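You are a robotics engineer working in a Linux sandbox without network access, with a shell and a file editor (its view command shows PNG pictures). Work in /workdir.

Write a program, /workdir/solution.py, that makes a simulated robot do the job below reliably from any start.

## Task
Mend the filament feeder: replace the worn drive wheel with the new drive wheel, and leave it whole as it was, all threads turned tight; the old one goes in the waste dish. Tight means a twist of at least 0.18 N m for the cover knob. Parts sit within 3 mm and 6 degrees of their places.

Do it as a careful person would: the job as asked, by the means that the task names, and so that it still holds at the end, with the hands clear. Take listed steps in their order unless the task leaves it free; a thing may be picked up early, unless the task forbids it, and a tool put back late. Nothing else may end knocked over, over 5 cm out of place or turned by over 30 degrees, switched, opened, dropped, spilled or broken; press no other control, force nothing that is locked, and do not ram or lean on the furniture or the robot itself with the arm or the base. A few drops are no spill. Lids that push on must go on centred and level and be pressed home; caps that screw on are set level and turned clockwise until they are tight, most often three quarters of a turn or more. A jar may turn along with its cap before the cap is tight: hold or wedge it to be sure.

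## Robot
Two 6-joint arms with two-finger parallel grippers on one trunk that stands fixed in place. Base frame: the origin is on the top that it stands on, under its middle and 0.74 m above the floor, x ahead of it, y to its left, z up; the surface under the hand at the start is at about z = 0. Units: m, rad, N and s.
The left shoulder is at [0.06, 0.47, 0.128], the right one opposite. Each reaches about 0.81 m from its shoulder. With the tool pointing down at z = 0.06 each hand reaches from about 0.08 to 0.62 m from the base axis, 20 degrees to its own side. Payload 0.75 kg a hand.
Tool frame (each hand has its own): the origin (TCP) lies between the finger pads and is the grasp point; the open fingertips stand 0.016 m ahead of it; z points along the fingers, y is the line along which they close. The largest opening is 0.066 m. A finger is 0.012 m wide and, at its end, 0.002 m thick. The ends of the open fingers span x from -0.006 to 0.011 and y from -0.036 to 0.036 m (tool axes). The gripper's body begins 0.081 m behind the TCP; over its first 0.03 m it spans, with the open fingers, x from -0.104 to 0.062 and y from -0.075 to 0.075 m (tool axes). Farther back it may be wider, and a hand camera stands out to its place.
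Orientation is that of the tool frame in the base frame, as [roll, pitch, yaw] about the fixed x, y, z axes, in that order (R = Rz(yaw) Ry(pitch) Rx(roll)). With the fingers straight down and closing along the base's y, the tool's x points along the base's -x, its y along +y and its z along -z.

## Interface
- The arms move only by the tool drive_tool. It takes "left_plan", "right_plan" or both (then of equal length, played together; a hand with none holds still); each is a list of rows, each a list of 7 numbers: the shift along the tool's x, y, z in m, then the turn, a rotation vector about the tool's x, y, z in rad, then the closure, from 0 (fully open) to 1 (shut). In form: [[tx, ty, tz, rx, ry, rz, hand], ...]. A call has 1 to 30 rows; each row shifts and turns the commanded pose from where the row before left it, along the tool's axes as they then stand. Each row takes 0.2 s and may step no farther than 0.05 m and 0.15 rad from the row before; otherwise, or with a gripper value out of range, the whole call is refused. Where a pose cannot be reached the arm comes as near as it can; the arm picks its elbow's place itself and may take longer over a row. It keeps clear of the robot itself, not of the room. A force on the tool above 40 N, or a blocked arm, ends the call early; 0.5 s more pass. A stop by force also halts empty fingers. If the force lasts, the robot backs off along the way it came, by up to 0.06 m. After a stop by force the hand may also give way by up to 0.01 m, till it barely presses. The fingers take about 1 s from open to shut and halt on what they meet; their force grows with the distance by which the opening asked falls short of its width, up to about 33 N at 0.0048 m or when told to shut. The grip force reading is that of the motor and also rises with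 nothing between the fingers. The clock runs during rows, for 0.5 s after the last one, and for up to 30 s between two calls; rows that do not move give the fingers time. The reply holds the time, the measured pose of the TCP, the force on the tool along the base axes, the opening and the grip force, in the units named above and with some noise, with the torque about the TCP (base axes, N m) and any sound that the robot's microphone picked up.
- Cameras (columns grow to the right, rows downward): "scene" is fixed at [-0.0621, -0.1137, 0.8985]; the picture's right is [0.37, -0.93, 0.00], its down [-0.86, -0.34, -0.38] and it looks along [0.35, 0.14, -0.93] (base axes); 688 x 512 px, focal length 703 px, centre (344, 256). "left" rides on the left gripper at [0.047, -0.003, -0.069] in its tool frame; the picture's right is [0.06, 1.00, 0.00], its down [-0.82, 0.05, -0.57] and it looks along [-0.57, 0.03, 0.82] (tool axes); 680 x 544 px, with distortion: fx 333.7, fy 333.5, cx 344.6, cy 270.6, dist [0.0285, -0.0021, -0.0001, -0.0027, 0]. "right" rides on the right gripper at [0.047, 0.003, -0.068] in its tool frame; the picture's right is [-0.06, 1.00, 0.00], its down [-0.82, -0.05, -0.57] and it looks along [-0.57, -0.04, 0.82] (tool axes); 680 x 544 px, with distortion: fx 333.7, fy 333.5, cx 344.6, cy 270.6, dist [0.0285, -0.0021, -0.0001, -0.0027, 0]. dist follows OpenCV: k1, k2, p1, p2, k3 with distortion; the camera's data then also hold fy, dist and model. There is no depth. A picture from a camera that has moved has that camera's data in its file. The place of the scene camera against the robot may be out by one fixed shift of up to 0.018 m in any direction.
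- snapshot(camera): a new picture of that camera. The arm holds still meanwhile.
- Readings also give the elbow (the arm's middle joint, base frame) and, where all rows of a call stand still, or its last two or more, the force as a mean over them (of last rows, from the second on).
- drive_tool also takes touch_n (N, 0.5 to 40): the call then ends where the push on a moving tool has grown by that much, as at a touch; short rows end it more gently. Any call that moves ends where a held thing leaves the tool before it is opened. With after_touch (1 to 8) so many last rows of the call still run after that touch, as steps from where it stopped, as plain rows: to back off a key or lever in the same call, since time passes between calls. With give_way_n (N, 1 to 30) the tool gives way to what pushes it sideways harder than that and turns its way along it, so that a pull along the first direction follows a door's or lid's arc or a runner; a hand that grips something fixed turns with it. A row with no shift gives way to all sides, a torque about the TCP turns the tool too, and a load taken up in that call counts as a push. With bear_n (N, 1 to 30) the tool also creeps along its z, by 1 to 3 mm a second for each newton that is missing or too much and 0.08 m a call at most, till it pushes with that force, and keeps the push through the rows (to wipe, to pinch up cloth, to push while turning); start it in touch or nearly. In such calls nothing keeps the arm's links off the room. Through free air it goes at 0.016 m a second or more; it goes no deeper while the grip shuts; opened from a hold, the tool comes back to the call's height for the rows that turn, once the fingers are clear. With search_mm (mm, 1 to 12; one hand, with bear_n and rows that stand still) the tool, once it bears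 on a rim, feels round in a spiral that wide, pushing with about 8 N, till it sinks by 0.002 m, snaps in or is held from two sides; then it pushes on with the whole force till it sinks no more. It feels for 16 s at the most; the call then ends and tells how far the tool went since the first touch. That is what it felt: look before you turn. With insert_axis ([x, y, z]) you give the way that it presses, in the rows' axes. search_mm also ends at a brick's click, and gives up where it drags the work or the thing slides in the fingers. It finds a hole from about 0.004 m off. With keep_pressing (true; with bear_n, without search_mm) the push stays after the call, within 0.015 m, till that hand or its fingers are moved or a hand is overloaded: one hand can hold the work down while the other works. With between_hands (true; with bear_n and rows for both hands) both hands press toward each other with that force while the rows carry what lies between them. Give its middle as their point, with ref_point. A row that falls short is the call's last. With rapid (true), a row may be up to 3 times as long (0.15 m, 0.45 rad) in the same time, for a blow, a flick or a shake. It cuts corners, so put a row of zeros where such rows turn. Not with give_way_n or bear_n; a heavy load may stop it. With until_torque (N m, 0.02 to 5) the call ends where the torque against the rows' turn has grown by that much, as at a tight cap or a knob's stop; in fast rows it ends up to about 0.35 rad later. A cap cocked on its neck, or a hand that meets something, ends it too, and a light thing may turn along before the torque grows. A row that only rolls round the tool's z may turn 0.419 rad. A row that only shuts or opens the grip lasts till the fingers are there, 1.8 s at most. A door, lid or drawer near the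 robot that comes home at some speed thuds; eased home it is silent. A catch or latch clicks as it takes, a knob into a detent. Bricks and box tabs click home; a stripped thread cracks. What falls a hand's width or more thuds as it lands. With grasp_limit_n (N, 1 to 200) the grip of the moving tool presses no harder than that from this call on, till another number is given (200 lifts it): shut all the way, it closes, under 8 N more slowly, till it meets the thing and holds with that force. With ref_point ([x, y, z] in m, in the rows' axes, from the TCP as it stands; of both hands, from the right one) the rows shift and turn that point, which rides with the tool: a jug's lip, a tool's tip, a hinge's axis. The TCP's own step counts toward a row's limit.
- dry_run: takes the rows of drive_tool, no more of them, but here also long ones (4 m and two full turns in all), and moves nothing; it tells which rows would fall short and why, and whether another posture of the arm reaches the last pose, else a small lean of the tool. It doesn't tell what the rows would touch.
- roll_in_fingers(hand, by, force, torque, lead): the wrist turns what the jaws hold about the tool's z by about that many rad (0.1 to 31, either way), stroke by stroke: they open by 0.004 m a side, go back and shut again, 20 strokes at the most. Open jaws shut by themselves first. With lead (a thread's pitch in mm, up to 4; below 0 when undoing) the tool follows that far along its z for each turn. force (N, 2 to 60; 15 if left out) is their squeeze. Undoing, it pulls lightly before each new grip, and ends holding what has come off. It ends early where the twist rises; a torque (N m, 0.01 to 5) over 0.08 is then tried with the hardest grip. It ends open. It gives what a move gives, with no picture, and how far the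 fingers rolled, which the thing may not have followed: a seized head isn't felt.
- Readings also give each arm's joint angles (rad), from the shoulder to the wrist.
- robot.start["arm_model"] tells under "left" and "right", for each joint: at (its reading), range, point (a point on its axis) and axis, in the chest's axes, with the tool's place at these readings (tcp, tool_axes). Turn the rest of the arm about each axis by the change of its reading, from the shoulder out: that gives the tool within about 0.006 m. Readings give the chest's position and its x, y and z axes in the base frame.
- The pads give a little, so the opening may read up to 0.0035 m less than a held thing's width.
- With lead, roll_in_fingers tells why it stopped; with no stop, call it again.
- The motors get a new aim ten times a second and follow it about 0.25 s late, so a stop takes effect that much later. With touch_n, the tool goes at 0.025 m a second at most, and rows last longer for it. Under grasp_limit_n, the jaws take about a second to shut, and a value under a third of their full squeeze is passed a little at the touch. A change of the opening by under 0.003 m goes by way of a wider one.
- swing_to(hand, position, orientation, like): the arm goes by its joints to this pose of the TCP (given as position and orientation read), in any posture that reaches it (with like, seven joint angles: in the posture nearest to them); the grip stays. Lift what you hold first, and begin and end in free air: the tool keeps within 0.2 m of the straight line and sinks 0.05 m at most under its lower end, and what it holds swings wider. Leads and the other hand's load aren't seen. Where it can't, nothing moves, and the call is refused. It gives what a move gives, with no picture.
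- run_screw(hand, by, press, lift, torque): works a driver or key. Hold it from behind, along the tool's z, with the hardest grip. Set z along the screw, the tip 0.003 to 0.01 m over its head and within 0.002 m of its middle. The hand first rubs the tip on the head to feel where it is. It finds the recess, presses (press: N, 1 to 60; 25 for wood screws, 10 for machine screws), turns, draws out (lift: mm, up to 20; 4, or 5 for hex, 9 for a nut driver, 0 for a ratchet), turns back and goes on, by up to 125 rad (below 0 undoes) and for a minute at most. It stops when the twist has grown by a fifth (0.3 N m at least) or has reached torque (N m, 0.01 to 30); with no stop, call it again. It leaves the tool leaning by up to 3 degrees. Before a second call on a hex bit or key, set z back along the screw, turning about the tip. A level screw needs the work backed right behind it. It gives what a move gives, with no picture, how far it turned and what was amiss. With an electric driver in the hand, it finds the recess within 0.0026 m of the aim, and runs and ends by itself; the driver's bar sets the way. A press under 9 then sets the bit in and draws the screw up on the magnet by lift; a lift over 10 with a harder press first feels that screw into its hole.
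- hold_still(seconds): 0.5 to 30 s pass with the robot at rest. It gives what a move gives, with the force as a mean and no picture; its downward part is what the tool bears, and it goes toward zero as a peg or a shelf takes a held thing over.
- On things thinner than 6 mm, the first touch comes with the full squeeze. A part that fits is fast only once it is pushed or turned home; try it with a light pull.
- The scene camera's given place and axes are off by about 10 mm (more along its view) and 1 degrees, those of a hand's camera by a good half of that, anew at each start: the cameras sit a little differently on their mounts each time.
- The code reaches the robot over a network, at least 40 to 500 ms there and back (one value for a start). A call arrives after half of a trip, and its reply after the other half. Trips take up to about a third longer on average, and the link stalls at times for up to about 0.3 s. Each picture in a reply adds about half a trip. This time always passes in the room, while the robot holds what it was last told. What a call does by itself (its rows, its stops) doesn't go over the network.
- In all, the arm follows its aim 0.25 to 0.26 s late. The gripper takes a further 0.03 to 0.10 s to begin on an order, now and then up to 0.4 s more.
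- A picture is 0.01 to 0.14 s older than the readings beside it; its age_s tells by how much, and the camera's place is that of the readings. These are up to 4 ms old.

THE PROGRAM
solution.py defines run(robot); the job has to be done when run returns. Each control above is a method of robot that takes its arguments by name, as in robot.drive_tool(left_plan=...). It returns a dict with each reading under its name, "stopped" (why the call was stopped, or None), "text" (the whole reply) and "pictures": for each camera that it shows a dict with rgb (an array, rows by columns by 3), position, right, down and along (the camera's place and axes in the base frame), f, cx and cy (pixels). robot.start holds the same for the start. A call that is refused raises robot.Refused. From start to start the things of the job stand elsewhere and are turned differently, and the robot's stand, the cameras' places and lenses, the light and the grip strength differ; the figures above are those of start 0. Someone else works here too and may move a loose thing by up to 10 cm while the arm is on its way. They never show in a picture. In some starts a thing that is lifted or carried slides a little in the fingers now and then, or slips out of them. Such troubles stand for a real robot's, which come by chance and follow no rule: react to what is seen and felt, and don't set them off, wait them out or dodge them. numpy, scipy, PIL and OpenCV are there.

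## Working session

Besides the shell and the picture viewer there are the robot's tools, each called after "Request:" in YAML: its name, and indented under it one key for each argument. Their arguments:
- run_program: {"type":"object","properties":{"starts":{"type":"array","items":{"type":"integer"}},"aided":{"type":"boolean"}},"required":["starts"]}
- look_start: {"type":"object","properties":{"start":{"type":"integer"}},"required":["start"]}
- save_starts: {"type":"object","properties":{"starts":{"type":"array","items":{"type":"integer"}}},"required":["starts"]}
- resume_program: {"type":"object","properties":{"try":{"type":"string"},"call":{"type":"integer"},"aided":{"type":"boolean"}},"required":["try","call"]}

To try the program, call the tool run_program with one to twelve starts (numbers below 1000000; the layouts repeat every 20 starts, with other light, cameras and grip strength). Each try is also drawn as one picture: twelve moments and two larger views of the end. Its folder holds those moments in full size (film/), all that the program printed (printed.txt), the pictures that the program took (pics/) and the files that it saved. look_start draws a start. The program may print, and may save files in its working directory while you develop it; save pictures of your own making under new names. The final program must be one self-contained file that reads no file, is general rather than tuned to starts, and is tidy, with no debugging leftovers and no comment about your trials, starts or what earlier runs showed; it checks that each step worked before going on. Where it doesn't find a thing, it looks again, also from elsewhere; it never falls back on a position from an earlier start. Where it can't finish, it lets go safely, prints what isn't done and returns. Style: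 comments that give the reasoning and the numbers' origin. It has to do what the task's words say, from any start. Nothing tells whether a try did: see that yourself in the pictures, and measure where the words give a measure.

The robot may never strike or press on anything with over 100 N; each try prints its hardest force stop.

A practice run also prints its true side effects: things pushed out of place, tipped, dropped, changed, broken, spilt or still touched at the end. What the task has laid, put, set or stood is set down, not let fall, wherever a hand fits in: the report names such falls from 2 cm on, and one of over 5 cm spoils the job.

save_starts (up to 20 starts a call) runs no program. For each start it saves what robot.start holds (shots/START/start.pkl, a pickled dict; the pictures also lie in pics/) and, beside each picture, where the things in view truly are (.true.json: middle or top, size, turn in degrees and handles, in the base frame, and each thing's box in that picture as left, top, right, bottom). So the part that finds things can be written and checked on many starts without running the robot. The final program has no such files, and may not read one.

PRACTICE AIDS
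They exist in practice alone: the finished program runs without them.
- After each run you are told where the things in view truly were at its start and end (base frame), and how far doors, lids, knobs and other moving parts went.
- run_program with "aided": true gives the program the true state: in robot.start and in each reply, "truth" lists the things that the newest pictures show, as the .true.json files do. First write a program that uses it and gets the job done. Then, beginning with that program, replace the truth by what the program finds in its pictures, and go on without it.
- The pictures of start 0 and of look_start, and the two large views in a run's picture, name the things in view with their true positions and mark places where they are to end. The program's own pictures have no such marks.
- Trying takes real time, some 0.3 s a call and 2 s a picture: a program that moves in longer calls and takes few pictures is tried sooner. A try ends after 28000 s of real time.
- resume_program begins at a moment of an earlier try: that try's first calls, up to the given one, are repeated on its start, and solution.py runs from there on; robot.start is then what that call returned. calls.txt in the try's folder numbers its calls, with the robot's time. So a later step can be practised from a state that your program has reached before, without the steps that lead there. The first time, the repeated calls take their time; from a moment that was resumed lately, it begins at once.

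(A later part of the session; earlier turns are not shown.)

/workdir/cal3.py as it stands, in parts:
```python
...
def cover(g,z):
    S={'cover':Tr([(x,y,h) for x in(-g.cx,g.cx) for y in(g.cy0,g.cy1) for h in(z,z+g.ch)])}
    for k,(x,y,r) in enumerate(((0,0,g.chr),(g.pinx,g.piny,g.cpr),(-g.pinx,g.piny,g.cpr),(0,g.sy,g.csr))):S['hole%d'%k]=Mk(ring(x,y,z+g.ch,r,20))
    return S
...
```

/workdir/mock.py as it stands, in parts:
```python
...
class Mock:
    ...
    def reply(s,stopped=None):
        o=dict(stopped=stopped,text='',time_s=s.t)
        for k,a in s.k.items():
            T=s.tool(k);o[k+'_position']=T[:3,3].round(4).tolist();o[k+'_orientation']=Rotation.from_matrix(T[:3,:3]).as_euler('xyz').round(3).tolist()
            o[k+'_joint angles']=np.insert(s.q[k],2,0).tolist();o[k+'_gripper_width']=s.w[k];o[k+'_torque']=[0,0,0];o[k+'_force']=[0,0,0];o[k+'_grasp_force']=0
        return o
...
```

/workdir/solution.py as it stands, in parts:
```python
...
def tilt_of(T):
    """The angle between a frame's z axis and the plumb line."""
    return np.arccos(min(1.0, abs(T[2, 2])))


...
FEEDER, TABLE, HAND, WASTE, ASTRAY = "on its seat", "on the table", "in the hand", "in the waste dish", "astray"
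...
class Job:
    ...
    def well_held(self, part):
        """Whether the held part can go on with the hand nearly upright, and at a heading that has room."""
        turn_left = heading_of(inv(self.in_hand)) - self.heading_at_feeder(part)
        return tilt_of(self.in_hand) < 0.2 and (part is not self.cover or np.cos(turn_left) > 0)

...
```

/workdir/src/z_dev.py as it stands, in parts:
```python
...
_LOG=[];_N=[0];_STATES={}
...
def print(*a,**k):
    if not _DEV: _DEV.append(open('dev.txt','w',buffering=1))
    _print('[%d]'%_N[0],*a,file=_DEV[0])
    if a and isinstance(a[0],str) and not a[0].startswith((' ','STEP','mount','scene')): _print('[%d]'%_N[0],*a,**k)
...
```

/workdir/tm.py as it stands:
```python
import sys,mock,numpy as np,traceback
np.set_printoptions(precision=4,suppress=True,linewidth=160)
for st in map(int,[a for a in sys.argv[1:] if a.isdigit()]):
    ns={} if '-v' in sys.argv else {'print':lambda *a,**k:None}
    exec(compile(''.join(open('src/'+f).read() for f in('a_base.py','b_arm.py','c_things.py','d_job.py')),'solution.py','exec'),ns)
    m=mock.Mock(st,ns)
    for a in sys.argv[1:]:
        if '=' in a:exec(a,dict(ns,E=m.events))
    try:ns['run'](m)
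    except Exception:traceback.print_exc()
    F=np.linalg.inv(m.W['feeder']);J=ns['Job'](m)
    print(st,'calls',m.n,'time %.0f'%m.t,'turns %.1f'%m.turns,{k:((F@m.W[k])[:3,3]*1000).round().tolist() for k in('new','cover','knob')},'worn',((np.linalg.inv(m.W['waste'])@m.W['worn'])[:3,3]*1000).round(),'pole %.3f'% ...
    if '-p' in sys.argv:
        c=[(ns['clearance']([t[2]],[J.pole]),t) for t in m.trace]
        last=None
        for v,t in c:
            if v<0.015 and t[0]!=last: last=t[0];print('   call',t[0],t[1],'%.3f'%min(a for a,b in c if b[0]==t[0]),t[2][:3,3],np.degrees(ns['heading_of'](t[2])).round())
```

```bash
cd /workdir; ls; cat flip_test.py; cat build.sh; wc -l src/*.py
```

```text
__pycache__
an1.py
an2.py
an3.py
an4.py
an5.py
an6.py
an7.py
an8.py
an9.py
build.sh
cal.py
cal2.py
cal3.py
cal4.py
cl.py
crop.py
dbg.py
drop_test.py
dv.py
e1.py
e2.py
e3.py
e4.py
e5.py
e6.py
e7.py
early_test.py
ed.py
ev.py
face.py
fd.py
fd2.py
fd3.py
final.py
fing.py
fitbase.py
fl2.py
flip_test.py
flips.py
ins.py
jq.py
jq2.py
jr.py
kin.py
kp.py
kp2.py
kp3.py
kp4.py
lib0.py
mc1.py
mkstates.py
mock.py
my
off1.py
off2.py
off3.py
off4.py
off5.py
off6.py
off7.py
old
pics
pl.py
plot.py
pv.py
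rear.py
rim_test.py
rp.py
rp1.py
runs
s1.py
s2.py
s3.py
shots
solution.py
sp.py
src
start0
stress.py
t1.py
t10.py
t2.py
t3.py
t4.py
t5.py
t6.py
t7.py
t8.py
t9.py
test_ins.py
tk.py
tm.py
tm2.py
tq.py
tr.py
turn_test.py
tv.py
vis.py

import os
_rng=np.random.default_rng(int.from_bytes(os.urandom(4),'big'))
_script=['drop','base','turn','drop','drop']
def _true():
    for e in _LOG[::-1]:
        if e[0]=='call':
            for t in e[4].get('truth') or []:
                if t['name']=='feeder cover': return t['centre'],t.get('yaw'),t.get('tilt')
_due=Job.due
def _d(self):
    return self.cover if self.cover.place!=FEEDER or getattr(self,'rig',0) else _due(self)
Job.due=_d
_adv=Job.advance
def _a2(self,part):
    arm=self.arm
    if part is not self.cover or part.place!=HAND: return _adv(self,part)
    self.rig=1
    print('RIG held',_true(),'face_down',self.face_down)
    if not _script and not self.face_down: raise SystemExit
    if self.face_down or not self.well_held(part) and tilt_of(self.in_hand)>.2: return _adv(self,part)
    act=_script.pop(0)
    if act=='turn': self.face_down=True;print('RIG forced turn');return _adv(self,part)
    if act=='drop':
        r,a=_rng.uniform(.01,.065),_rng.uniform(0,7);p=self.feeder.pose[:3,3]+[r*np.cos(a),r*np.sin(a),0]
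        poses=[arm.within_reach(hanging((*p[:2],_rng.uniform(.135,.15)),h)) for h in _rng.uniform(0,7,4)]
        T=max(poses,key=lambda T:self.merit([T],[self.pole]));self.travel(T);arm.move(T)
        print('RIG drop',round(r,3))
    else:
        s=np.sign(arm.shoulder[1]);b=-s*np.radians(_rng.uniform(20,100));span=_rng.uniform(.155,.175)
        p=arm.shoulder[:2]+span*np.array([np.cos(b),np.sin(b)]);T=hanging((*p,.02),b+_rng.uniform(-1.1,1.1))
        self.travel(T);arm.move(T);print('RIG base',round(span,3),np.degrees(arm.wrist_at(T)).round(),arm.pose[:3,3])
    arm.grip(OPENING)
    self.dropped=arm.pose@self.in_hand;print('RIG at yaw',np.degrees(heading_of(self.dropped)).round())
    part.pose=standing(apply(self.dropped,part.middle)*[1,1,0],yaw_of(self.dropped));self.put(part,ASTRAY)
Job.advance=_a2
_seek=Job.seek
def _s2(self,part):
    d=self.dropped;_seek(self,part)
    if d is not None: print('RIG found',part.place,'turned',np.degrees(wrap(heading_of(part.pose)-heading_of(d))).round(),'moved',(1000*norm((part.pose-d)[:2,3])).round(),'lean',np.degrees(tilt_of(part.pose)).round(),'face_down',self.face_down,_true())
Job.seek=_s2
_best=Job.best_grip
def _b2(self,part):
    n=_N[0];g=_best(self,part)
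    if _N[0]>n: print('RIG grip',part.name,'span',round(self.arm.span(part.pose[:3,3]),3),np.degrees(g).round(),'dry runs',_N[0]-n)
    return g
Job.best_grip=_b2
#!/bin/sh
# usage: build.sh [REPLAY tuple]
cat src/a_base.py src/b_arm.py src/c_things.py src/d_job.py > solution.py
echo "REPLAY=${1:-None}" >> solution.py
cat src/z_dev.py >> solution.py
python3 -m py_compile solution.py
  389 src/a_base.py
  330 src/b_arm.py
  132 src/c_things.py
  989 src/d_job.py
   10 src/head.py
   67 src/z_dev.py
 1917 total
```

```bash
cd /workdir; diff -u old/src_16/d_job.py src/d_job.py; diff -u old/src_16/b_arm.py src/b_arm.py; diff -u old/src_16/c_things.py src/c_things.py; diff -u old/src_16/a_base.py src/a_base.py
```

```text
--- old/src_16/d_job.py	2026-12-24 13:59:04.744830815 +0000
+++ src/d_job.py	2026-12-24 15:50:28.292463506 +0000
@@ -11,7 +11,7 @@
 ON_PEGS = 0.008     # a part this near to its seat can only get lower than its pegs by being on them
 TWIST = 0.33        # N m: the 0.18 asked for, plus the wrist's friction and the reading's scatter
 LIGHT, FIRM = 0.45, 1.0     # how hard the hand presses on the knob while it turns it
-PLATE, DECK = 0.013, 0.06   # heights of the feeder's base plate and of the deck under its cover
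+PLATE, DECK, TOP = 0.013, 0.06, 0.086   # heights of the feeder's base plate, its deck, and its cover or pegs
 LOBE = np.pi / 5    # the knob has ten lobes
 ALL_ROUND = np.radians(np.arange(0, 360, 12))
 FEEDER, TABLE, HAND, WASTE, ASTRAY = "on its seat", "on the table", "in the hand", "in the waste dish", "astray"
@@ -57,6 +57,8 @@
         self.rise = 0.0         # height of the knob's foot over the cover
         self.stud = None        # where the knob stood when the hand came to it
         self.tight = False
+        self.dropped = None     # where over the feeder the cover left the fingers, till it is found again
+        self.face_down = False  # whether the cover has turned over in a fall
 
         wheel = dict(seat=(0, 0, 60.3), free=77, holes=[(0, 0, 0)], pinch=(0, 0, 4), width=16.8, opening=24,
                      turns=[0], grips=range(0, 360, 12), headings=[90, -90])
@@ -350,6 +352,8 @@
 
     def has_room(self, part, T):
         """Whether a part can be at this pose: not in another part's place, nor in the feeder but on its own peg."""
+        if part is self.cover:      # it may lie on a part, or hang on any peg by its middle hole
+            return True
         middle = apply(T, part.middle)
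         if any(other.gap_to(middle) < 0.012 for other in self.parts if other in self.lying(but=part)):
             return False
@@ -361,7 +365,8 @@
         feeder = view.silhouette(apply(self.feeder.pose, corners_of(self.feeder.shape)), 6)
         places = part.candidates(view, 0.002, 2.2, feeder)
         if part.place == ASTRAY:
-            for z in (PLATE, 0.086 if self.cover.place == FEEDER else DECK):
+            levels = [DECK, TOP] if part is self.cover else [TOP if self.cover.place == FEEDER else DECK]
+            for z in [PLATE] + levels:
                 places = [T for T in part.candidates(view, z, 2.2) if self.feeder.gap_to(T[:3, 3]) == 0] + places
         return [T for T in places if self.at_hand(T) and self.has_room(part, T)]
 
@@ -437,6 +442,11 @@
         for part.pose in places():
             if self.visit(part):
                 part.pose = part.facing_up(part.pose)
+                if self.dropped is not None:
+                    # The cover's faces look alike. But it tumbles off the feeder, and as a rule it has
+                    # made half a turn if it lies flat and more than its width from where it fell.
+                    self.face_down ^= tilt_of(part.pose) < 0.15 and norm(part.pose[:2, 3] - self.dropped) > 0.05
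+                    self.dropped = None
                 return self.put(part, self.place_of(part))
             self.failures += 1
         raise Trouble(f"the {part.name} was not found")
@@ -473,11 +483,20 @@
             return (self.merit(approach(T), self.lying(but=part), part.opening)
                     - 0.2 * askew - 0.1 * tried - 0.04 * (part is self.cover and grip[0] != wanted))
 
+        most = STEEP if part is self.cover and part.place == ASTRAY else LEAN
         grips = [grip for grip in product(part.grips, LEAN * np.array([0, -0.5, 0.5, -1, 1]))
-                 if tilt_of(part.grasp(part.pose, *grip)) < LEAN + 0.1]
+                 if tilt_of(part.grasp(part.pose, *grip)) < most + 0.1]
         if not grips:
             raise Trouble(f"the {part.name} leans too steeply to be taken")
-        return max(grips, key=merit)
+        grips.sort(key=merit, reverse=True)
+        arm, place = self.arm, part.pose[:3, 3]
+        if arm.span(place) < 0.25:
+            # So near, the arm's own base may be in the hand's way; and the place is known only to a centimetre.
+            for margin, grip in product((0.012, 0.004), grips):
+                nearer = shift(*yaw_turn(arm.bearing(place)) @ [-margin, 0, 0])
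+                if arm.reaches(approach(nearer @ part.grasp(part.pose, *grip))):
+                    return grip
+        return grips[0]
 
     def close_on(self, part, grip, measure):
         """Come down round a part, measuring it afresh at each height, and shut the fingers on it."""
@@ -534,8 +553,8 @@
         self.close_on(part, (self.heading_at_feeder(part, lean), lean), measure)
         self.pull_off(part)
 
-    def take_loose(self, part):
-        self.close_on(part, self.best_grip(part), lambda height: self.follow(part, 0.025 if height > 0.02 else 0.006))
+    def take_loose(self, part, grip):
+        self.close_on(part, grip, lambda height: self.follow(part, 0.025 if height > 0.02 else 0.006))
 
     def pick_up(self, part, goal):
         if part.pose is not None:
@@ -546,7 +565,7 @@
             return      # it has turned up where it may stay
         if self.arm.span(place) > REACH and self.arm is not self.nearest_arm(place):
             return      # it has turned up on the other arm's side
-        self.take_loose(part)
+        self.take_loose(part, self.best_grip(part))
         if on_feeder:
             self.pull_off(part)
 
@@ -580,14 +599,14 @@
         print("  spot", spots[merit.argmax()], "room", room[merit.argmax()], "bare", share[merit.argmax()])
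         return spots[merit.argmax()]
 
-    def set_down(self, part, spot, place):
+    def set_down(self, part, spot, place, headings=ALL_ROUND):
         arm = self.arm
 
         def merit(heading):
             return self.merit([self.holding(spot, heading)], self.lying(), part.opening)
 
         # If there is a choice, the hand should also be able to take it again from the other side.
-        heading = max(ALL_ROUND, key=lambda heading: merit(heading) + 0.02 * merit(heading + np.pi))
+        heading = max(headings, key=lambda heading: merit(heading) + 0.02 * merit(heading + np.pi))
         self.travel(self.holding(spot, heading))
         arm.move(self.holding(spot + [0, 0, 0.04], heading))
         view = self.look()
@@ -624,6 +643,48 @@
         self.sight_dishes(self.look())
         self.set_down(part, self.waste.pose[:3, 3] + [0, 0, 0.004], WASTE)      # its floor is 4 mm thick
 
+    def turn_cover(self):
+        """Lay the held cover on its other face.
+
+        The hand takes it 12 mm from one end, leans back till it stands on the other end, and leads
+        it on over that end and down, while it swivels between the pads.
+        """
+        arm, cover = self.arm, self.cover
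+        self.face_down = False
+        self.overview()
+        spot = self.free_spot(cover, [arm])
+        # The hand leans sideways. Outward it would come into line with the forearm, where the wrist flips.
+        sideways = arm.bearing(spot) + np.radians([-80, -65, 65, 80])
+        self.set_down(cover, spot, TABLE, sideways)
+        grips = [(heading, LEAN, -0.028 - cover.lead) for heading in cover.grips]
+        self.take_loose(cover, max(grips, key=lambda grip: self.merit(
+            approach(cover.grasp(cover.pose, *grip)), self.lying(but=cover), cover.opening)))
+        self.in_hand = inv(arm.pose) @ cover.pose
+
+        def arc(heading):
+            """The hand's poses. They are 8 mm nearer to the cover's end than it is long, lest that skid."""
+            end = hanging(spot, heading) @ shift(x=-0.04)
+            return [end @ frame(turn([0, -past, 0])) @ frame(turn([0, past - lean, 0]), (0, 0, -0.06)) @ shift(z=-TIP)
+                    for past, lean in np.radians([range(5, 80, 10), (65, 65, 65, 62, 55, 45, 35, 25)]).T]
+
+        heading = max(sideways, key=lambda heading: self.merit(arc(heading), self.lying(), cover.opening))
+        self.travel(hanging(spot, heading))
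+        for height in (0.12, 0.02):
+            arm.move(shift(z=height) @ arc(heading)[0])
+        with arm.light_grip():
+            for T in arc(heading):
+                arm.move(T, 0.006, touching=True)
+                print("  arc", arm.gap(T, arm.pose) * [1e3, 1e3, 1e3, 57, 57, 57], arm.reply[arm.side + "_force"], arm.width)
+            tips = apply(arm.pose, (0, 0, TIP)) * [1, 1, 0]
+            self.in_hand = inv(arm.pose) @ standing(tips, heading_of(arm.pose @ self.in_hand))
+            self.let_go(cover, TABLE)
+        arm.move(shift(z=0.05) @ arm.pose)
+        self.follow(cover, 0.045)
+        print("  laid", (cover.pose[:3, 3] - tips) @ yaw_turn(heading) * 1000)
+        if (cover.pose[:3, 3] - tips) @ yaw_turn(heading)[:, 0] < 0:
+            self.face_down = self.failures < 4      # it fits either way up, so this is no reason to give up
+            raise Trouble("the cover has swung back onto the same face")
+
     # ---- putting on
 
     def well_held(self, part):
@@ -803,7 +864,7 @@
         self.take_off(knob, STEEP)
         self.in_hand = knob.flipped(self.in_hand)
         self.put_aside(knob, [self.arm])
-        self.take_loose(knob)
+        self.take_loose(knob, self.best_grip(knob))
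 
     def tighten(self, heading):
         """Twist the knob till, in a fresh grip, it stands the full twist and hardly turns."""
@@ -850,6 +911,8 @@
             self.put_aside(part, self.arms)     # the other arm takes it on from there
         elif part is self.worn:
             self.discard(part)
+        elif part is self.cover and self.face_down:
+            self.turn_cover()
         elif going_on and self.well_held(part):
             self.fit(part)
         else:
@@ -859,7 +922,9 @@
         """Make it safe to move off. A part that is down on its pegs may have caught there, so it is left there."""
         arm, part = self.arm, self.held
         if part and not self.holds():
-            x, y = apply(arm.pose @ self.in_hand, part.middle)[:2]
+            x, y, _ = middle = apply(arm.pose @ self.in_hand, part.middle)
+            if part is self.cover and self.feeder.gap_to(middle) < 0.04:
+                self.dropped = middle[:2]
             part.pose = standing((x, y, 0), yaw_of(arm.pose @ self.in_hand))
             self.put(part, ASTRAY)
         elif part:
--- old/src_16/b_arm.py	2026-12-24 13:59:04.744406865 +0000
+++ src/b_arm.py	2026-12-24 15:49:56.682590550 +0000
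@@ -169,6 +169,15 @@
                 raise Trouble(f"the {self.side} arm stopped: {self.reply['stopped']}")
         self.slack = commands[-1] - self.q
 
+    def reaches(self, poses):
+        """Ask the robot whether the hand can come from above and go through these poses."""
+        way = self.between(self.pose, shift(z=0.08) @ poses[0])[::-5][::-1] + poses
+        way = np.array([self.forward(self.q + self.slack)[0]] + [self.corrected(T, -1) for T in way])
+        rows = [[*map(float, T[:3, 3]), *map(float, rotvec(T[:3, :3])), self.closure] for T in inv(way[:-1]) @ way[1:]]
+        with suppress(self.robot.Refused):
+            return "fall short" not in self.robot.dry_run(**{self.side + "_plan": rows})["text"]
+        return False
+
     def between(self, start, goal, step=0.025):
         """Poses on the straight way, drawn in where a lean would put them out of reach.
 
@@ -260,14 +269,23 @@
             if abs(rise := goal[2, 3] - self.pose[2, 3]) > 0.0025:
                 self.move(shift(z=rise) @ self.pose)
 
-    def grip(self, opening):
+    def grip(self, opening, **options):
         """Set the fingers to this opening; 0 shuts them on whatever they meet."""
         self.closure = float(np.clip(1 - opening / OPENING, 0, 1))
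         command = self.q + self.slack
-        self.drive([[0.0] * 6 + [self.closure]] * 2)
+        self.drive([[0.0] * 6 + [self.closure]] * 2, **options)
         self.slack = command - self.q
         return self.width
 
+    @contextmanager
+    def light_grip(self):
+        """Meanwhile the fingers hold with 6 N, so that a part can swivel between the pads."""
+        self.grip(0, grasp_limit_n=6)
+        try:
+            yield
+        finally:
+            self.grip(OPENING * (1 - self.closure), grasp_limit_n=200)
+
     def release(self, opening):
         """Open, and stop pushing at the same time: else the hand would sink, or lift what it still holds."""
         self.closure = float(np.clip(1 - opening / OPENING, 0, 1))
--- old/src_16/c_things.py	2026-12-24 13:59:04.744653158 +0000
+++ src/c_things.py	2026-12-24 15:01:11.659332617 +0000
@@ -120,7 +120,7 @@
                 poses += [shift(z=rise) @ tipped(pose, lean, apply(T, self.middle)) for pose in turned(T, self.turns)]
         return poses
 
-    def grasp(self, pose, heading, lean=0.0):
+    def grasp(self, pose, heading, lean=0.0, offset=0.0):
         """The tool's pose that pinches it: as straight down as the closing line allows, then leant about that."""
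         across = pose[:3, :3] @ hanging((0, 0, 0), heading)[:3, 1]
         ahead = np.cross(across, [0, 0, -1])
@@ -129,4 +129,4 @@
         # A leaning finger reaches lower by its corner, 6 mm off its middle line.
         middle = apply(pose, self.middle) + [0, 0, 0.006 * abs(np.sin(lean))]
         along = np.cross(self.facing_up(pose)[:3, 2], across)
-        return frame(R, middle + self.lead * along) @ shift(z=self.middle[2] - self.pinch[2] - TIP)
+        return frame(R, middle + (self.lead + offset) * along) @ shift(z=self.middle[2] - self.pinch[2] - TIP)
--- old/src_16/a_base.py	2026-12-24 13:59:04.744050168 +0000
+++ src/a_base.py	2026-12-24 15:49:56.683064587 +0000
@@ -1,4 +1,4 @@
-from contextlib import suppress
+from contextlib import contextmanager, suppress
 from copy import copy
 from functools import cache, cached_property
 from itertools import product
```

```bash
cd /workdir; cat > flip_test2.py <<'EOF'

import os
_rng=np.random.default_rng(int.from_bytes(os.urandom(4),'big'))
_script=['turn','turn']
def _true():
    for e in _LOG[::-1]:
        if e[0]=='call':
            for t in e[4].get('truth') or []:
                if t['name']=='feeder cover': return t['centre'],t.get('yaw'),t.get('tilt')
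_due=Job.due
def _d(self):
    return self.cover if self.cover.place!=FEEDER or getattr(self,'rig',0) else _due(self)
Job.due=_d
_adv=Job.advance
def _a2(self,part):
    arm=self.arm
    if part is not self.cover or part.place!=HAND: return _adv(self,part)
    self.rig=1
    print('RIG held',_true(),'face_down',self.face_down,'grip force',arm.reply[arm.side+'_grasp_force'],'calls',_N[0])
    if not _script and not self.face_down: raise SystemExit
    if self.face_down or not self.well_held(part) and tilt_of(self.in_hand)>.2: return _adv(self,part)
    act=_script.pop(0)
    self.face_down=True;print('RIG forced turn');return _adv(self,part)
Job.advance=_a2
EOF
python3 tm.py 3 8 19 2>&1 | tail -8; ./build.sh && cat flip_test2.py >> solution.py && python3 -m py_compile solution.py; sed -n 1,67p src/z_dev.py
```

```text
3 calls 432 time 635 turns 6.0 {'new': [-1.0, -0.0, 60.0], 'cover': [2.0, -1.0, 78.0], 'knob': [0.0, -20.0, 86.0]} worn [-1. -0.  4.] pole 0.019 []
8 calls 555 time 773 turns 6.0 {'new': [-2.0, 3.0, 60.0], 'cover': [-1.0, 1.0, 78.0], 'knob': [0.0, -20.0, 86.0]} worn [1. 2. 4.] pole 0.001 []
19 calls 475 time 685 turns 6.0 {'new': [2.0, -2.0, 60.0], 'cover': [1.0, -2.0, 78.0], 'knob': [-0.0, -20.0, 86.0]} worn [-1. -0.  4.] pole 0.071 []


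import pickle as _pk, os as _os, time as _time, copy as _copy
_run=run
def _pack(out):
    o=dict(out)
    if o.get('pictures'): o['pictures']={k:dict(p,rgb=cv2.imencode('.png',p['rgb'])[1]) for k,p in o['pictures'].items()}
    return o
def _unpack(out):
    o=dict(out)
    if o.get('pictures'): o['pictures']={k:dict(p,rgb=cv2.imdecode(p['rgb'],1)) for k,p in o['pictures'].items()}
    return o
_THINGS=('worn','new','cover','knob','feeder','waste','spares')
def _state(j):
    plain=lambda o,skip=():{k:_copy.deepcopy(v) for k,v in vars(o).items() if k not in skip and isinstance(v,(np.ndarray,float,int,str,bool,np.generic,type(None)))}
    return dict(arms=[plain(a) for a in j.arms],things={n:{k:v for k,v in plain(getattr(j,n)).items() if k in('pose','place')} for n in _THINGS},
                job=plain(j,('arm','held')),arm=j.arms.index(j.arm) if j.arm else None,table=dict(plain(j.table),img=j.table.img.astype(np.uint8)))
def _restore(j,st):
    for a,d in zip(j.arms,st['arms']): vars(a).update(d)
    for n,d in st['things'].items(): vars(getattr(j,n)).update({k:FEEDER if isinstance(v,str) and v=='on the feeder' else v for k,v in d.items()})
    vars(j).update(st['job']);j.arm=None if st['arm'] is None else j.arms[st['arm']]
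    j.table=View.__new__(View);vars(j.table).update(st['table']);j.table.img=j.table.img.astype(np.float32)
    p=([p for p in j.parts if p.place==HAND]+[j.new])[0];j.put(p,p.place)
class _Spy:
    def __init__(s,r):
        s.r=r;s.Refused=r.Refused;s.n=0;s.start=r.start
        if REPLAY:
            s.start=_unpack(_pk.load(open('/workdir/runs/%s/states.pkl'%REPLAY[0],'rb'))['start']);s.n=_N[0]=REPLAY[1]
        _LOG.append(('start',_pack(s.start)));_STATES['start']=_LOG[0][1]
    def __getattr__(s,k):
        def f(**kw):
            s.n+=1;_N[0]=s.n
            out=getattr(s.r,k)(**kw);_LOG.append(('call',s.n,k,kw,_pack(out)))
            for ln in out.get('text','').split('\n'):
                if ln and not ln.startswith(('left_','right_','time_s','chest','left joints','right joints','stops so far')) and k!='snapshot': print('   >',ln[:300])
            return out
        return f
_LOG=[];_N=[0];_STATES={}
_look=Arm.look
def _l(self):
    v=_look(self)
    _LOG.append(('look',_N[0],self.side,dict(pose=self.pose,mount=self.mount,reading=self.reading,width=self.width)))
    return v
Arm.look=_l
_advance=Job.advance
def _a(self,part):
    _STATES[_N[0]]=_state(self);print("STEP",part.name,part.place)
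    return _advance(self,part)
Job.advance=_a
_survey=Job.survey
def _s(self):
    if not REPLAY: return _survey(self)
    _restore(self,_pk.load(open('/workdir/runs/%s/states.pkl'%REPLAY[0],'rb'))[REPLAY[1]])
    for a in self.arms:
        if a.side+'_position' in self.robot.r.start: a.note(self.robot.r.start)
    if 'TEST' in globals(): TEST(self);raise SystemExit
Job.survey=_s
_print=print
_DEV=[]
def print(*a,**k):
    if not _DEV: _DEV.append(open('dev.txt','w',buffering=1))
    _print('[%d]'%_N[0],*a,file=_DEV[0])
    if a and isinstance(a[0],str) and not a[0].startswith((' ','STEP','mount','scene')): _print('[%d]'%_N[0],*a,**k)
def run(robot):
    np.set_printoptions(precision=2, suppress=True, linewidth=160)
    try: _run(_Spy(robot))
    finally: _pk.dump(_LOG,open('log.pkl','wb'));_pk.dump(_STATES,open('states.pkl','wb'))
```

Request:
run_program:
  starts: [881,886,891,895,897,883,888,893]
  aided: true

```text
start 881: the program ran to its end; ended at 461 s after 279 calls; force stops 0; side effects: fd cover is still touched; picture: runs/060_start881/film.png
truly, at the start (base frame, m): filament feeder middle [0.211, -0.014, 0.05], turned 120.0 degrees; new drive wheel middle [0.227, 0.134, 0.008], turned 85.0 degrees; feeder cover middle [0.212, -0.013, 0.082], turned 120.0 degrees; cover knob middle [0.228, -0.004, 0.092], turned 120.0 degrees; worn drive wheel middle [0.211, -0.014, 0.068], turned 120.0 degrees; waste top [0.269, -0.185, 0.004], turned 72.0 degrees; spares dish middle [0.325, 0.2, 0.007], turned 67.0 degrees; waste dish middle [0.269, -0.185, 0.011], turned 72.0 degrees
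truly, at the end (base frame, m): filament feeder middle [0.213, -0.014, 0.05], turned 121.0 degrees; new drive wheel middle [0.227, 0.134, 0.008], turned 85.0 degrees; feeder cover middle [0.348, -0.062, 0.004], turned 134.0 degrees; cover knob middle [0.15, -0.142, 0.007], turned -5.0 degrees; worn drive wheel middle [0.213, -0.014, 0.068], turned 121.0 degrees; waste top [0.269, -0.185, 0.004], turned 72.0 degrees; waste dish middle [0.269, -0.185, 0.011], turned 72.0 degrees; spares dish middle [0.325, 0.2, 0.007], turned 67.0 degrees
[164] RIG held ([0.213, -0.013, 0.112], 121.0, 0) face_down False grip force 33.0 calls 164
[164] RIG forced turn
[221] RIG held ([0.352, -0.061, 0.004], -42.0, 180) face_down False grip force 33.1 calls 221
[221] RIG forced turn
[279] RIG held ([0.348, -0.062, 0.004], 134.0, 0) face_down False grip force 33.2 calls 279

start 886: the program ran to its end; ended at 453 s after 286 calls; force stops 0; side effects: fd cover is still touched; picture: runs/060_start886/film.png
truly, at the start (base frame, m): filament feeder middle [0.356, -0.095, 0.05], turned 88.0 degrees; new drive wheel middle [0.234, 0.176, 0.008], turned 68.0 degrees; feeder cover middle [0.357, -0.095, 0.082], turned 88.0 degrees; cover knob middle [0.376, -0.096, 0.092], turned 88.0 degrees; worn drive wheel middle [0.356, -0.095, 0.068], turned 88.0 degrees; waste top [0.308, -0.247, 0.004], turned 54.0 degrees; waste dish middle [0.308, -0.247, 0.011], turned 54.0 degrees; spares dish middle [0.356, 0.165, 0.007], turned 109.0 degrees
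truly, at the end (base frame, m): filament feeder middle [0.357, -0.095, 0.05], turned 88.0 degrees; new drive wheel middle [0.234, 0.176, 0.008], turned 68.0 degrees; feeder cover middle [0.227, -0.032, 0.004], turned 134.0 degrees; worn drive wheel middle [0.357, -0.096, 0.068], turned 88.0 degrees; waste top [0.308, -0.247, 0.004], turned 54.0 degrees; waste dish middle [0.308, -0.247, 0.011], turned 54.0 degrees; spares dish middle [0.356, 0.165, 0.007], turned 109.0 degrees
[173] RIG held ([0.359, -0.096, 0.109], 89.0, 0) face_down False grip force 32.2 calls 173
[173] RIG forced turn
[229] RIG held ([0.228, -0.029, 0.004], -46.0, 180) face_down False grip force 32.6 calls 229
[229] RIG forced turn
[286] RIG held ([0.227, -0.032, 0.004], 134.0, 0) face_down False grip force 32.8 calls 286

start 891: the program ran to its end; ended at 446 s after 288 calls; force stops 0; side effects: fd cover is still touched; picture: runs/060_start891/film.png
truly, at the start (base frame, m): filament feeder middle [0.326, 0.031, 0.05], turned -50.0 degrees; new drive wheel middle [0.29, -0.163, 0.008], turned 20.0 degrees; feeder cover middle [0.325, 0.03, 0.082], turned -50.0 degrees; cover knob middle [0.31, 0.018, 0.092], turned -50.0 degrees; worn drive wheel middle [0.326, 0.031, 0.068], turned -50.0 degrees; waste top [0.13, 0.172, 0.004], turned -78.0 degrees; waste dish middle [0.13, 0.172, 0.011], turned -78.0 degrees; spares dish middle [0.174, -0.294, 0.007], turned -112.0 degrees
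truly, at the end (base frame, m): filament feeder middle [0.325, 0.03, 0.05], turned -51.0 degrees; new drive wheel middle [0.29, -0.163, 0.008], turned 20.0 degrees; feeder cover middle [0.328, 0.219, 0.004], turned -104.0 degrees; cover knob middle [0.249, 0.156, 0.007], turned -163.0 degrees; worn drive wheel middle [0.325, 0.03, 0.068], turned -51.0 degrees; waste top [0.13, 0.172, 0.004], turned -78.0 degrees; waste dish middle [0.13, 0.172, 0.011], turned -78.0 degrees; spares dish middle [0.174, -0.294, 0.007], turned -112.0 degrees
[173] RIG held ([0.323, 0.031, 0.11], -51.0, 0) face_down False grip force 32.0 calls 173
[173] RIG forced turn
[231] RIG held ([0.331, 0.22, 0.004], -104.0, 180) face_down False grip force 32.9 calls 231
[231] RIG forced turn
[288] RIG held ([0.328, 0.219, 0.004], -104.0, 0) face_down False grip force 32.3 calls 288

start 895: the program ran to its end; ended at 439 s after 252 calls; force stops 0; side effects: fd cover is still touched; picture: runs/060_start895/film.png
truly, at the start (base frame, m): filament feeder middle [0.251, -0.042, 0.05], turned 101.0 degrees; new drive wheel middle [0.356, -0.071, 0.008], turned 40.0 degrees; feeder cover middle [0.252, -0.042, 0.082], turned 101.0 degrees; cover knob middle [0.271, -0.038, 0.092], turned 101.0 degrees; worn drive wheel middle [0.251, -0.042, 0.068], turned 101.0 degrees; waste top [0.294, -0.251, 0.004], turned 82.0 degrees; spares dish middle [0.332, 0.169, 0.007], turned 103.0 degrees; waste dish middle [0.294, -0.251, 0.011], turned 82.0 degrees
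truly, at the end (base frame, m): filament feeder middle [0.254, -0.043, 0.05], turned 101.0 degrees; new drive wheel middle [0.356, -0.071, 0.008], turned 40.0 degrees; feeder cover middle [0.185, -0.252, 0.004], turned 6.0 degrees; cover knob middle [0.168, -0.161, 0.007], turned 125.0 degrees; worn drive wheel middle [0.254, -0.042, 0.068], turned 101.0 degrees; waste top [0.294, -0.251, 0.004], turned 82.0 degrees; waste dish middle [0.294, -0.251, 0.011], turned 82.0 degrees; spares dish middle [0.332, 0.169, 0.007], turned 103.0 degrees
[174] RIG held ([0.254, -0.042, 0.111], 101.0, 0) face_down False grip force 33.0 calls 174
[174] RIG forced turn
[234] RIG held ([0.174, -0.253, 0.004], 6.0, 180) face_down False grip force 32.5 calls 234
[234] RIG forced turn
[236] Trouble: the right arm stopped: stopped in row 7 (right hand): the held thing left the tool; the commanded pose is now the measured one.
[252] RIG held ([0.185, -0.252, 0.004], 6.0, 180) face_down False grip force 32.6 calls 252

start 897: the program ran to its end; ended at 458 s after 294 calls; force stops 0; side effects: fd cover is still touched; picture: runs/060_start897/film.png
truly, at the start (base frame, m): filament feeder middle [0.136, -0.071, 0.05], turned 72.0 degrees; new drive wheel middle [0.137, 0.093, 0.008], turned 44.0 degrees; feeder cover middle [0.137, -0.072, 0.082], turned 72.0 degrees; cover knob middle [0.155, -0.078, 0.092], turned 72.0 degrees; worn drive wheel middle [0.136, -0.071, 0.068], turned 72.0 degrees; waste top [0.258, -0.227, 0.004], turned 103.0 degrees; waste dish middle [0.258, -0.227, 0.011], turned 103.0 degrees; spares dish middle [0.259, 0.185, 0.007], turned 118.0 degrees
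truly, at the end (base frame, m): filament feeder middle [0.136, -0.072, 0.05], turned 71.0 degrees; new drive wheel middle [0.137, 0.093, 0.008], turned 44.0 degrees; feeder cover middle [0.113, -0.284, 0.004], turned 178.0 degrees; cover knob middle [0.281, -0.106, 0.007], turned -101.0 degrees; worn drive wheel middle [0.136, -0.072, 0.068], turned 71.0 degrees; waste top [0.258, -0.227, 0.004], turned 103.0 degrees; waste dish middle [0.258, -0.227, 0.011], turned 103.0 degrees; spares dish middle [0.259, 0.185, 0.007], turned 118.0 degrees
[166] RIG held ([0.138, -0.072, 0.11], 71.0, 0) face_down False grip force 32.9 calls 166
[166] RIG forced turn
[225] RIG held ([0.12, -0.202, 0.004], -4.0, 180) face_down False grip force 32.7 calls 225
[225] RIG forced turn
[280] Trouble: the cover is not where it was.
[294] RIG held ([0.113, -0.284, 0.004], 178.0, 0) face_down False grip force 32.2 calls 294

start 883: the program ran to its end; ended at 461 s after 283 calls; force stops 0; side effects: fd cover is still touched; picture: runs/060_start883/film.png
truly, at the start (base frame, m): filament feeder middle [0.167, -0.008, 0.05], turned 99.0 degrees; new drive wheel middle [0.274, 0.238, 0.008], turned -49.0 degrees; feeder cover middle [0.168, -0.008, 0.082], turned 99.0 degrees; cover knob middle [0.188, -0.005, 0.092], turned 99.0 degrees; worn drive wheel middle [0.167, -0.008, 0.068], turned 99.0 degrees; waste top [0.155, -0.229, 0.004], turned 75.0 degrees; waste dish middle [0.155, -0.229, 0.011], turned 75.0 degrees; spares dish middle [0.145, 0.211, 0.007], turned 107.0 degrees
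truly, at the end (base frame, m): filament feeder middle [0.169, -0.008, 0.05], turned 98.0 degrees; new drive wheel middle [0.274, 0.238, 0.008], turned -49.0 degrees; feeder cover middle [0.31, -0.197, 0.004], turned 109.0 degrees; cover knob middle [0.246, -0.127, 0.007], turned -176.0 degrees; worn drive wheel middle [0.169, -0.008, 0.068], turned 98.0 degrees; waste top [0.155, -0.229, 0.004], turned 75.0 degrees; waste dish middle [0.155, -0.229, 0.011], turned 75.0 degrees; spares dish middle [0.145, 0.211, 0.007], turned 107.0 degrees
[170] RIG held ([0.169, -0.009, 0.112], 98.0, 0) face_down False grip force 32.8 calls 170
[170] RIG forced turn
[228] RIG held ([0.314, -0.196, 0.004], 107.0, 180) face_down False grip force 32.9 calls 228
[228] RIG forced turn
[283] RIG held ([0.31, -0.197, 0.004], 109.0, 0) face_down False grip force 33.5 calls 283

start 888: the program ran to its end; ended at 568 s after 367 calls; force stops 0; side effects: fd cover is still touched; picture: runs/060_start888/film.png
truly, at the start (base frame, m): filament feeder middle [0.145, 0.0, 0.05], turned -54.0 degrees; new drive wheel middle [0.079, -0.213, 0.008], turned -143.0 degrees; feeder cover middle [0.144, 0.0, 0.082], turned -54.0 degrees; cover knob middle [0.128, -0.012, 0.092], turned -54.0 degrees; worn drive wheel middle [0.145, 0.0, 0.068], turned -54.0 degrees; waste top [0.141, 0.213, 0.004], turned -89.0 degrees; waste dish middle [0.141, 0.213, 0.011], turned -89.0 degrees; spares dish middle [0.212, -0.3, 0.007], turned -83.0 degrees
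truly, at the end (base frame, m): filament feeder middle [0.141, 0.0, 0.05], turned -52.0 degrees; new drive wheel middle [0.079, -0.213, 0.008], turned -143.0 degrees; feeder cover middle [0.254, 0.087, 0.004], turned -137.0 degrees; cover knob middle [0.198, -0.141, 0.007], turned 85.0 degrees; worn drive wheel middle [0.141, 0.0, 0.068], turned -52.0 degrees; waste top [0.141, 0.213, 0.004], turned -89.0 degrees; waste dish middle [0.141, 0.213, 0.011], turned -89.0 degrees; spares dish middle [0.212, -0.3, 0.007], turned -83.0 degrees
[250] RIG held ([0.139, -0.002, 0.111], -52.0, 0) face_down False grip force 33.0 calls 250
[250] RIG forced turn
[310] RIG held ([0.238, 0.073, 0.004], 62.0, 180) face_down False grip force 32.1 calls 310
[310] RIG forced turn
[367] RIG held ([0.254, 0.087, 0.004], -137.0, 0) face_down False grip force 32.3 calls 367

start 893: the program ran to its end; ended at 480 s after 281 calls; force stops 0; side effects: fd cover is still touched; picture: runs/060_start893/film.png
truly, at the start (base frame, m): filament feeder middle [0.36, -0.088, 0.05], turned 72.0 degrees; new drive wheel middle [0.128, 0.223, 0.008], turned 152.0 degrees; feeder cover middle [0.361, -0.088, 0.082], turned 72.0 degrees; cover knob middle [0.379, -0.094, 0.092], turned 72.0 degrees; worn drive wheel middle [0.36, -0.088, 0.068], turned 72.0 degrees; waste top [0.247, -0.253, 0.004], turned 68.0 degrees; spares dish middle [0.276, 0.187, 0.007], turned 73.0 degrees; waste dish middle [0.247, -0.253, 0.011], turned 68.0 degrees
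truly, at the end (base frame, m): filament feeder middle [0.36, -0.089, 0.05], turned 70.0 degrees; new drive wheel middle [0.128, 0.223, 0.008], turned 152.0 degrees; feeder cover middle [0.38, -0.265, 0.004], turned -85.0 degrees; cover knob middle [0.213, -0.121, 0.007], turned -112.0 degrees; worn drive wheel middle [0.361, -0.089, 0.068], turned 70.0 degrees; waste top [0.247, -0.253, 0.004], turned 68.0 degrees; waste dish middle [0.247, -0.253, 0.011], turned 68.0 degrees; spares dish middle [0.276, 0.187, 0.007], turned 73.0 degrees
[165] RIG held ([0.362, -0.089, 0.112], 70.0, 0) face_down False grip force 29.0 calls 165
[165] RIG forced turn
[221] RIG held ([0.381, -0.269, 0.004], -85.0, 180) face_down False grip force 29.5 calls 221
[221] RIG forced turn
[281] RIG held ([0.38, -0.265, 0.004], -85.0, 0) face_down False grip force 30.2 calls 281
```

```bash
cd /workdir; grep -n "laid\|arc" runs/060_start897/dev.txt | tail -20; sed -n '/^\[27[0-9]\]/,$p' runs/060_start897/dev.txt | cut -c1-200 | head -50; grep -h "laid" runs/060_*/dev.txt; sed -n '/^\[234\]/,/^\[242\]/p' runs/060_start895/dev.txt | cut -c1-220
```

```text
146:[201]   arc [ 0.94  0.27  1.8   0.61 -0.68  0.11] [-0.7, 2.7, 8.9] 0.0518
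147:[202]   arc [ 2.33 -0.07  1.12  0.25 -0.95  0.3 ] [3.1, -6.5, 8.7] 0.0515
148:[203]   arc [ 1.86  0.1   1.09  0.47 -0.65  0.18] [3.1, -5.2, 6.9] 0.0515
149:[204]   arc [ 1.14 -0.7   1.77  0.65 -0.2   0.23] [0.4, -1.2, -4.7] 0.0515
150:[205]   arc [ 0.23  1.44  2.03  1.33 -0.1   0.34] [-2.3, 2.8, -4.5] 0.0515
151:[206]   arc [ 0.46 -0.47  2.41  1.16  0.    0.14] [-2.8, 5.7, -2.0] 0.0502
152:[207]   arc [ 1.25 -0.25  1.97  0.99 -0.07  0.41] [-2.2, 6.3, -1.2] 0.0502
153:[208]   arc [ 1.01  0.73  1.6   0.93 -0.1   0.31] [-3.2, 7.7, -1.3] 0.0502
156:[212]   laid [27.22  0.74 -4.05]
186:[262]   arc [ 2.44  0.17  2.2   0.09 -0.44  0.14] [-0.2, -4.0, 8.4] 0.0518
187:[263]   arc [ 2.03  1.23  1.82  0.28 -0.15  0.24] [3.8, -6.7, 5.8] 0.0515
188:[264]   arc [ 1.26  1.3   0.49  0.45 -0.14  0.35] [4.2, -5.8, 4.4] 0.0515
189:[265]   arc [ 1.24  1.9   3.17  0.45 -0.03  0.27] [0.8, -1.0, -5.3] 0.0515
190:[266]   arc [0.73 2.84 2.63 0.91 0.08 0.41] [-4.9, 6.3, -2.8] 0.0518
191:[267]   arc [0.96 2.03 2.81 0.86 0.3  0.2 ] [-4.6, 7.2, -1.8] 0.0502
192:[268]   arc [ 0.75  2.95  3.17  1.02 -0.13  0.12] [-3.3, 7.2, -1.9] 0.0502
193:[269]   arc [0.61 1.93 3.2  0.79 0.02 0.24] [-3.7, 8.1, -2.1] 0.0502
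196:[273]   laid [26.68 -0.39 -3.93]
[273]    try 0.99 [ 119.39 -217.61    0.06] 1 -4 0.0
[273]   sight cover 0.99 [26.67 -1.15 -3.93 -0.95 -0.11 -3.29]
[273]   laid [26.68 -0.39 -3.93]
[273] STEP cover on the table
[276]    try 1.00 [ 114.41 -207.2     3.67] 0 -2 0.0
[276]    try 1.00 [ 114.41 -207.19    3.61] 0 4 0.0
[276]   sight cover 1.00 [-4.96 10.32  3.61 -0.41  0.08  1.36]
[280]   sight cover 0.21 [ 0.65 -6.73  3.52  0.02  0.14 -1.36]
[280]   sight cover 0.23 [  2.66  -8.81   0.17 -13.59 -13.38   0.48]
[280] Trouble: the cover is not where it was.
[280] STEP cover on the table
[283]    try 0.99 [ 106.06 -288.1     2.34] 0 -4 0.0
[283]   sight cover 0.99 [ -8.38 -80.92  -1.35   0.16   0.36  -0.  ]
[284]    > every row is in reach
[288]    try 0.98 [ 109.34 -287.12    3.66] 1 1 0.0
[288]   sight cover 0.98 [ 3.29  1.04  1.32  0.61 -0.81 -1.23]
[290]    try 0.99 [ 109.93 -287.32    3.66] 1 0 0.0
[290]   sight cover 0.99 [ 0.71 -0.11 -0.01  0.74 -0.88 -0.12]
[292]    try 0.99 [ 110.   -287.83    3.52] 1 0 0.0
[292]   sight cover 0.99 [ 0.21 -0.4  -0.13  0.83 -1.18 -0.27]
[293]   grasp miss [0. 0.] [-0.49  0.25  0.43 -0.05 -0.16 -0.07]
[294]   width 0.0512
[294] RIG held ([0.113, -0.284, 0.004], 178.0, 0) face_down False grip force 32.2 calls 294
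[208]   laid [27.38 -1.39  2.24]
[266]   laid [30.09  2.03  2.05]
[215]   laid [28.69 -1.85 -4.7 ]
[270]   laid [28.99 -0.61 -4.37]
[216]   laid [19.86  1.    1.64]
[273]   laid [19.75  1.02  1.61]
[297]   laid [40.7  -2.71 -6.03]
[354]   laid [22.03  3.86 -5.36]
[218]   laid [28.78 -2.53 -1.89]
[275]   laid [28.25 -1.74 -2.23]
[208]   laid [27.06 -0.74 -1.93]
[268]   laid [31.29 -2.02 -1.87]
[221]   laid [25.45 -0.47 -3.92]
[212]   laid [27.22  0.74 -4.05]
[273]   laid [26.68 -0.39 -3.93]
[234]   width 0.0512
[234] RIG held ([0.174, -0.253, 0.004], 6.0, 180) face_down False grip force 32.5 calls 234
[234] RIG forced turn
[234] STEP cover in the hand
[235]   spot [ 0.15 -0.25  0.  ] room 0.036354580080232325 bare 1.0
[236]    > stopped in row 7 (right hand): the held thing left the tool; the commanded pose is now the measured one
[236] Trouble: the right arm stopped: stopped in row 7 (right hand): the held thing left the tool; the commanded pose is now the measured one.
[237] STEP cover astray
[241]    try 0.97 [ 178.18 -240.39    3.34] 1 -3 0.0
[241]    try 0.96 [ 178.19 -240.4     3.29] 1 -1 0.0
[241]   sight cover 0.97 [10.87  1.65 -0.66  0.09 -0.85  1.26]
[246]    try 1.00 [ 178.89 -239.98    3.88] 0 1 0.0
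[246]   sight cover 1.00 [ 0.79  0.42  0.54 -0.06 -0.46 -0.74]
[248]    try 1.00 [ 179.46 -239.94    3.58] 1 0 0.0
[248]   sight cover 1.00 [ 0.64  0.04 -0.3   0.02 -0.61 -0.19]
[250]    try 0.99 [ 179.5  -239.93    3.51] 1 0 0.0
[250]   sight cover 0.99 [ 0.12 -0.   -0.07 -0.15 -0.57 -0.03]
[251]   grasp miss [0. 0.] [ 0.16 -1.17 -0.78 -0.11 -0.03  0.18]
[252]   width 0.051
[252] RIG held ([0.185, -0.252, 0.004], 6.0, 180) face_down False grip force 32.6 calls 252
```

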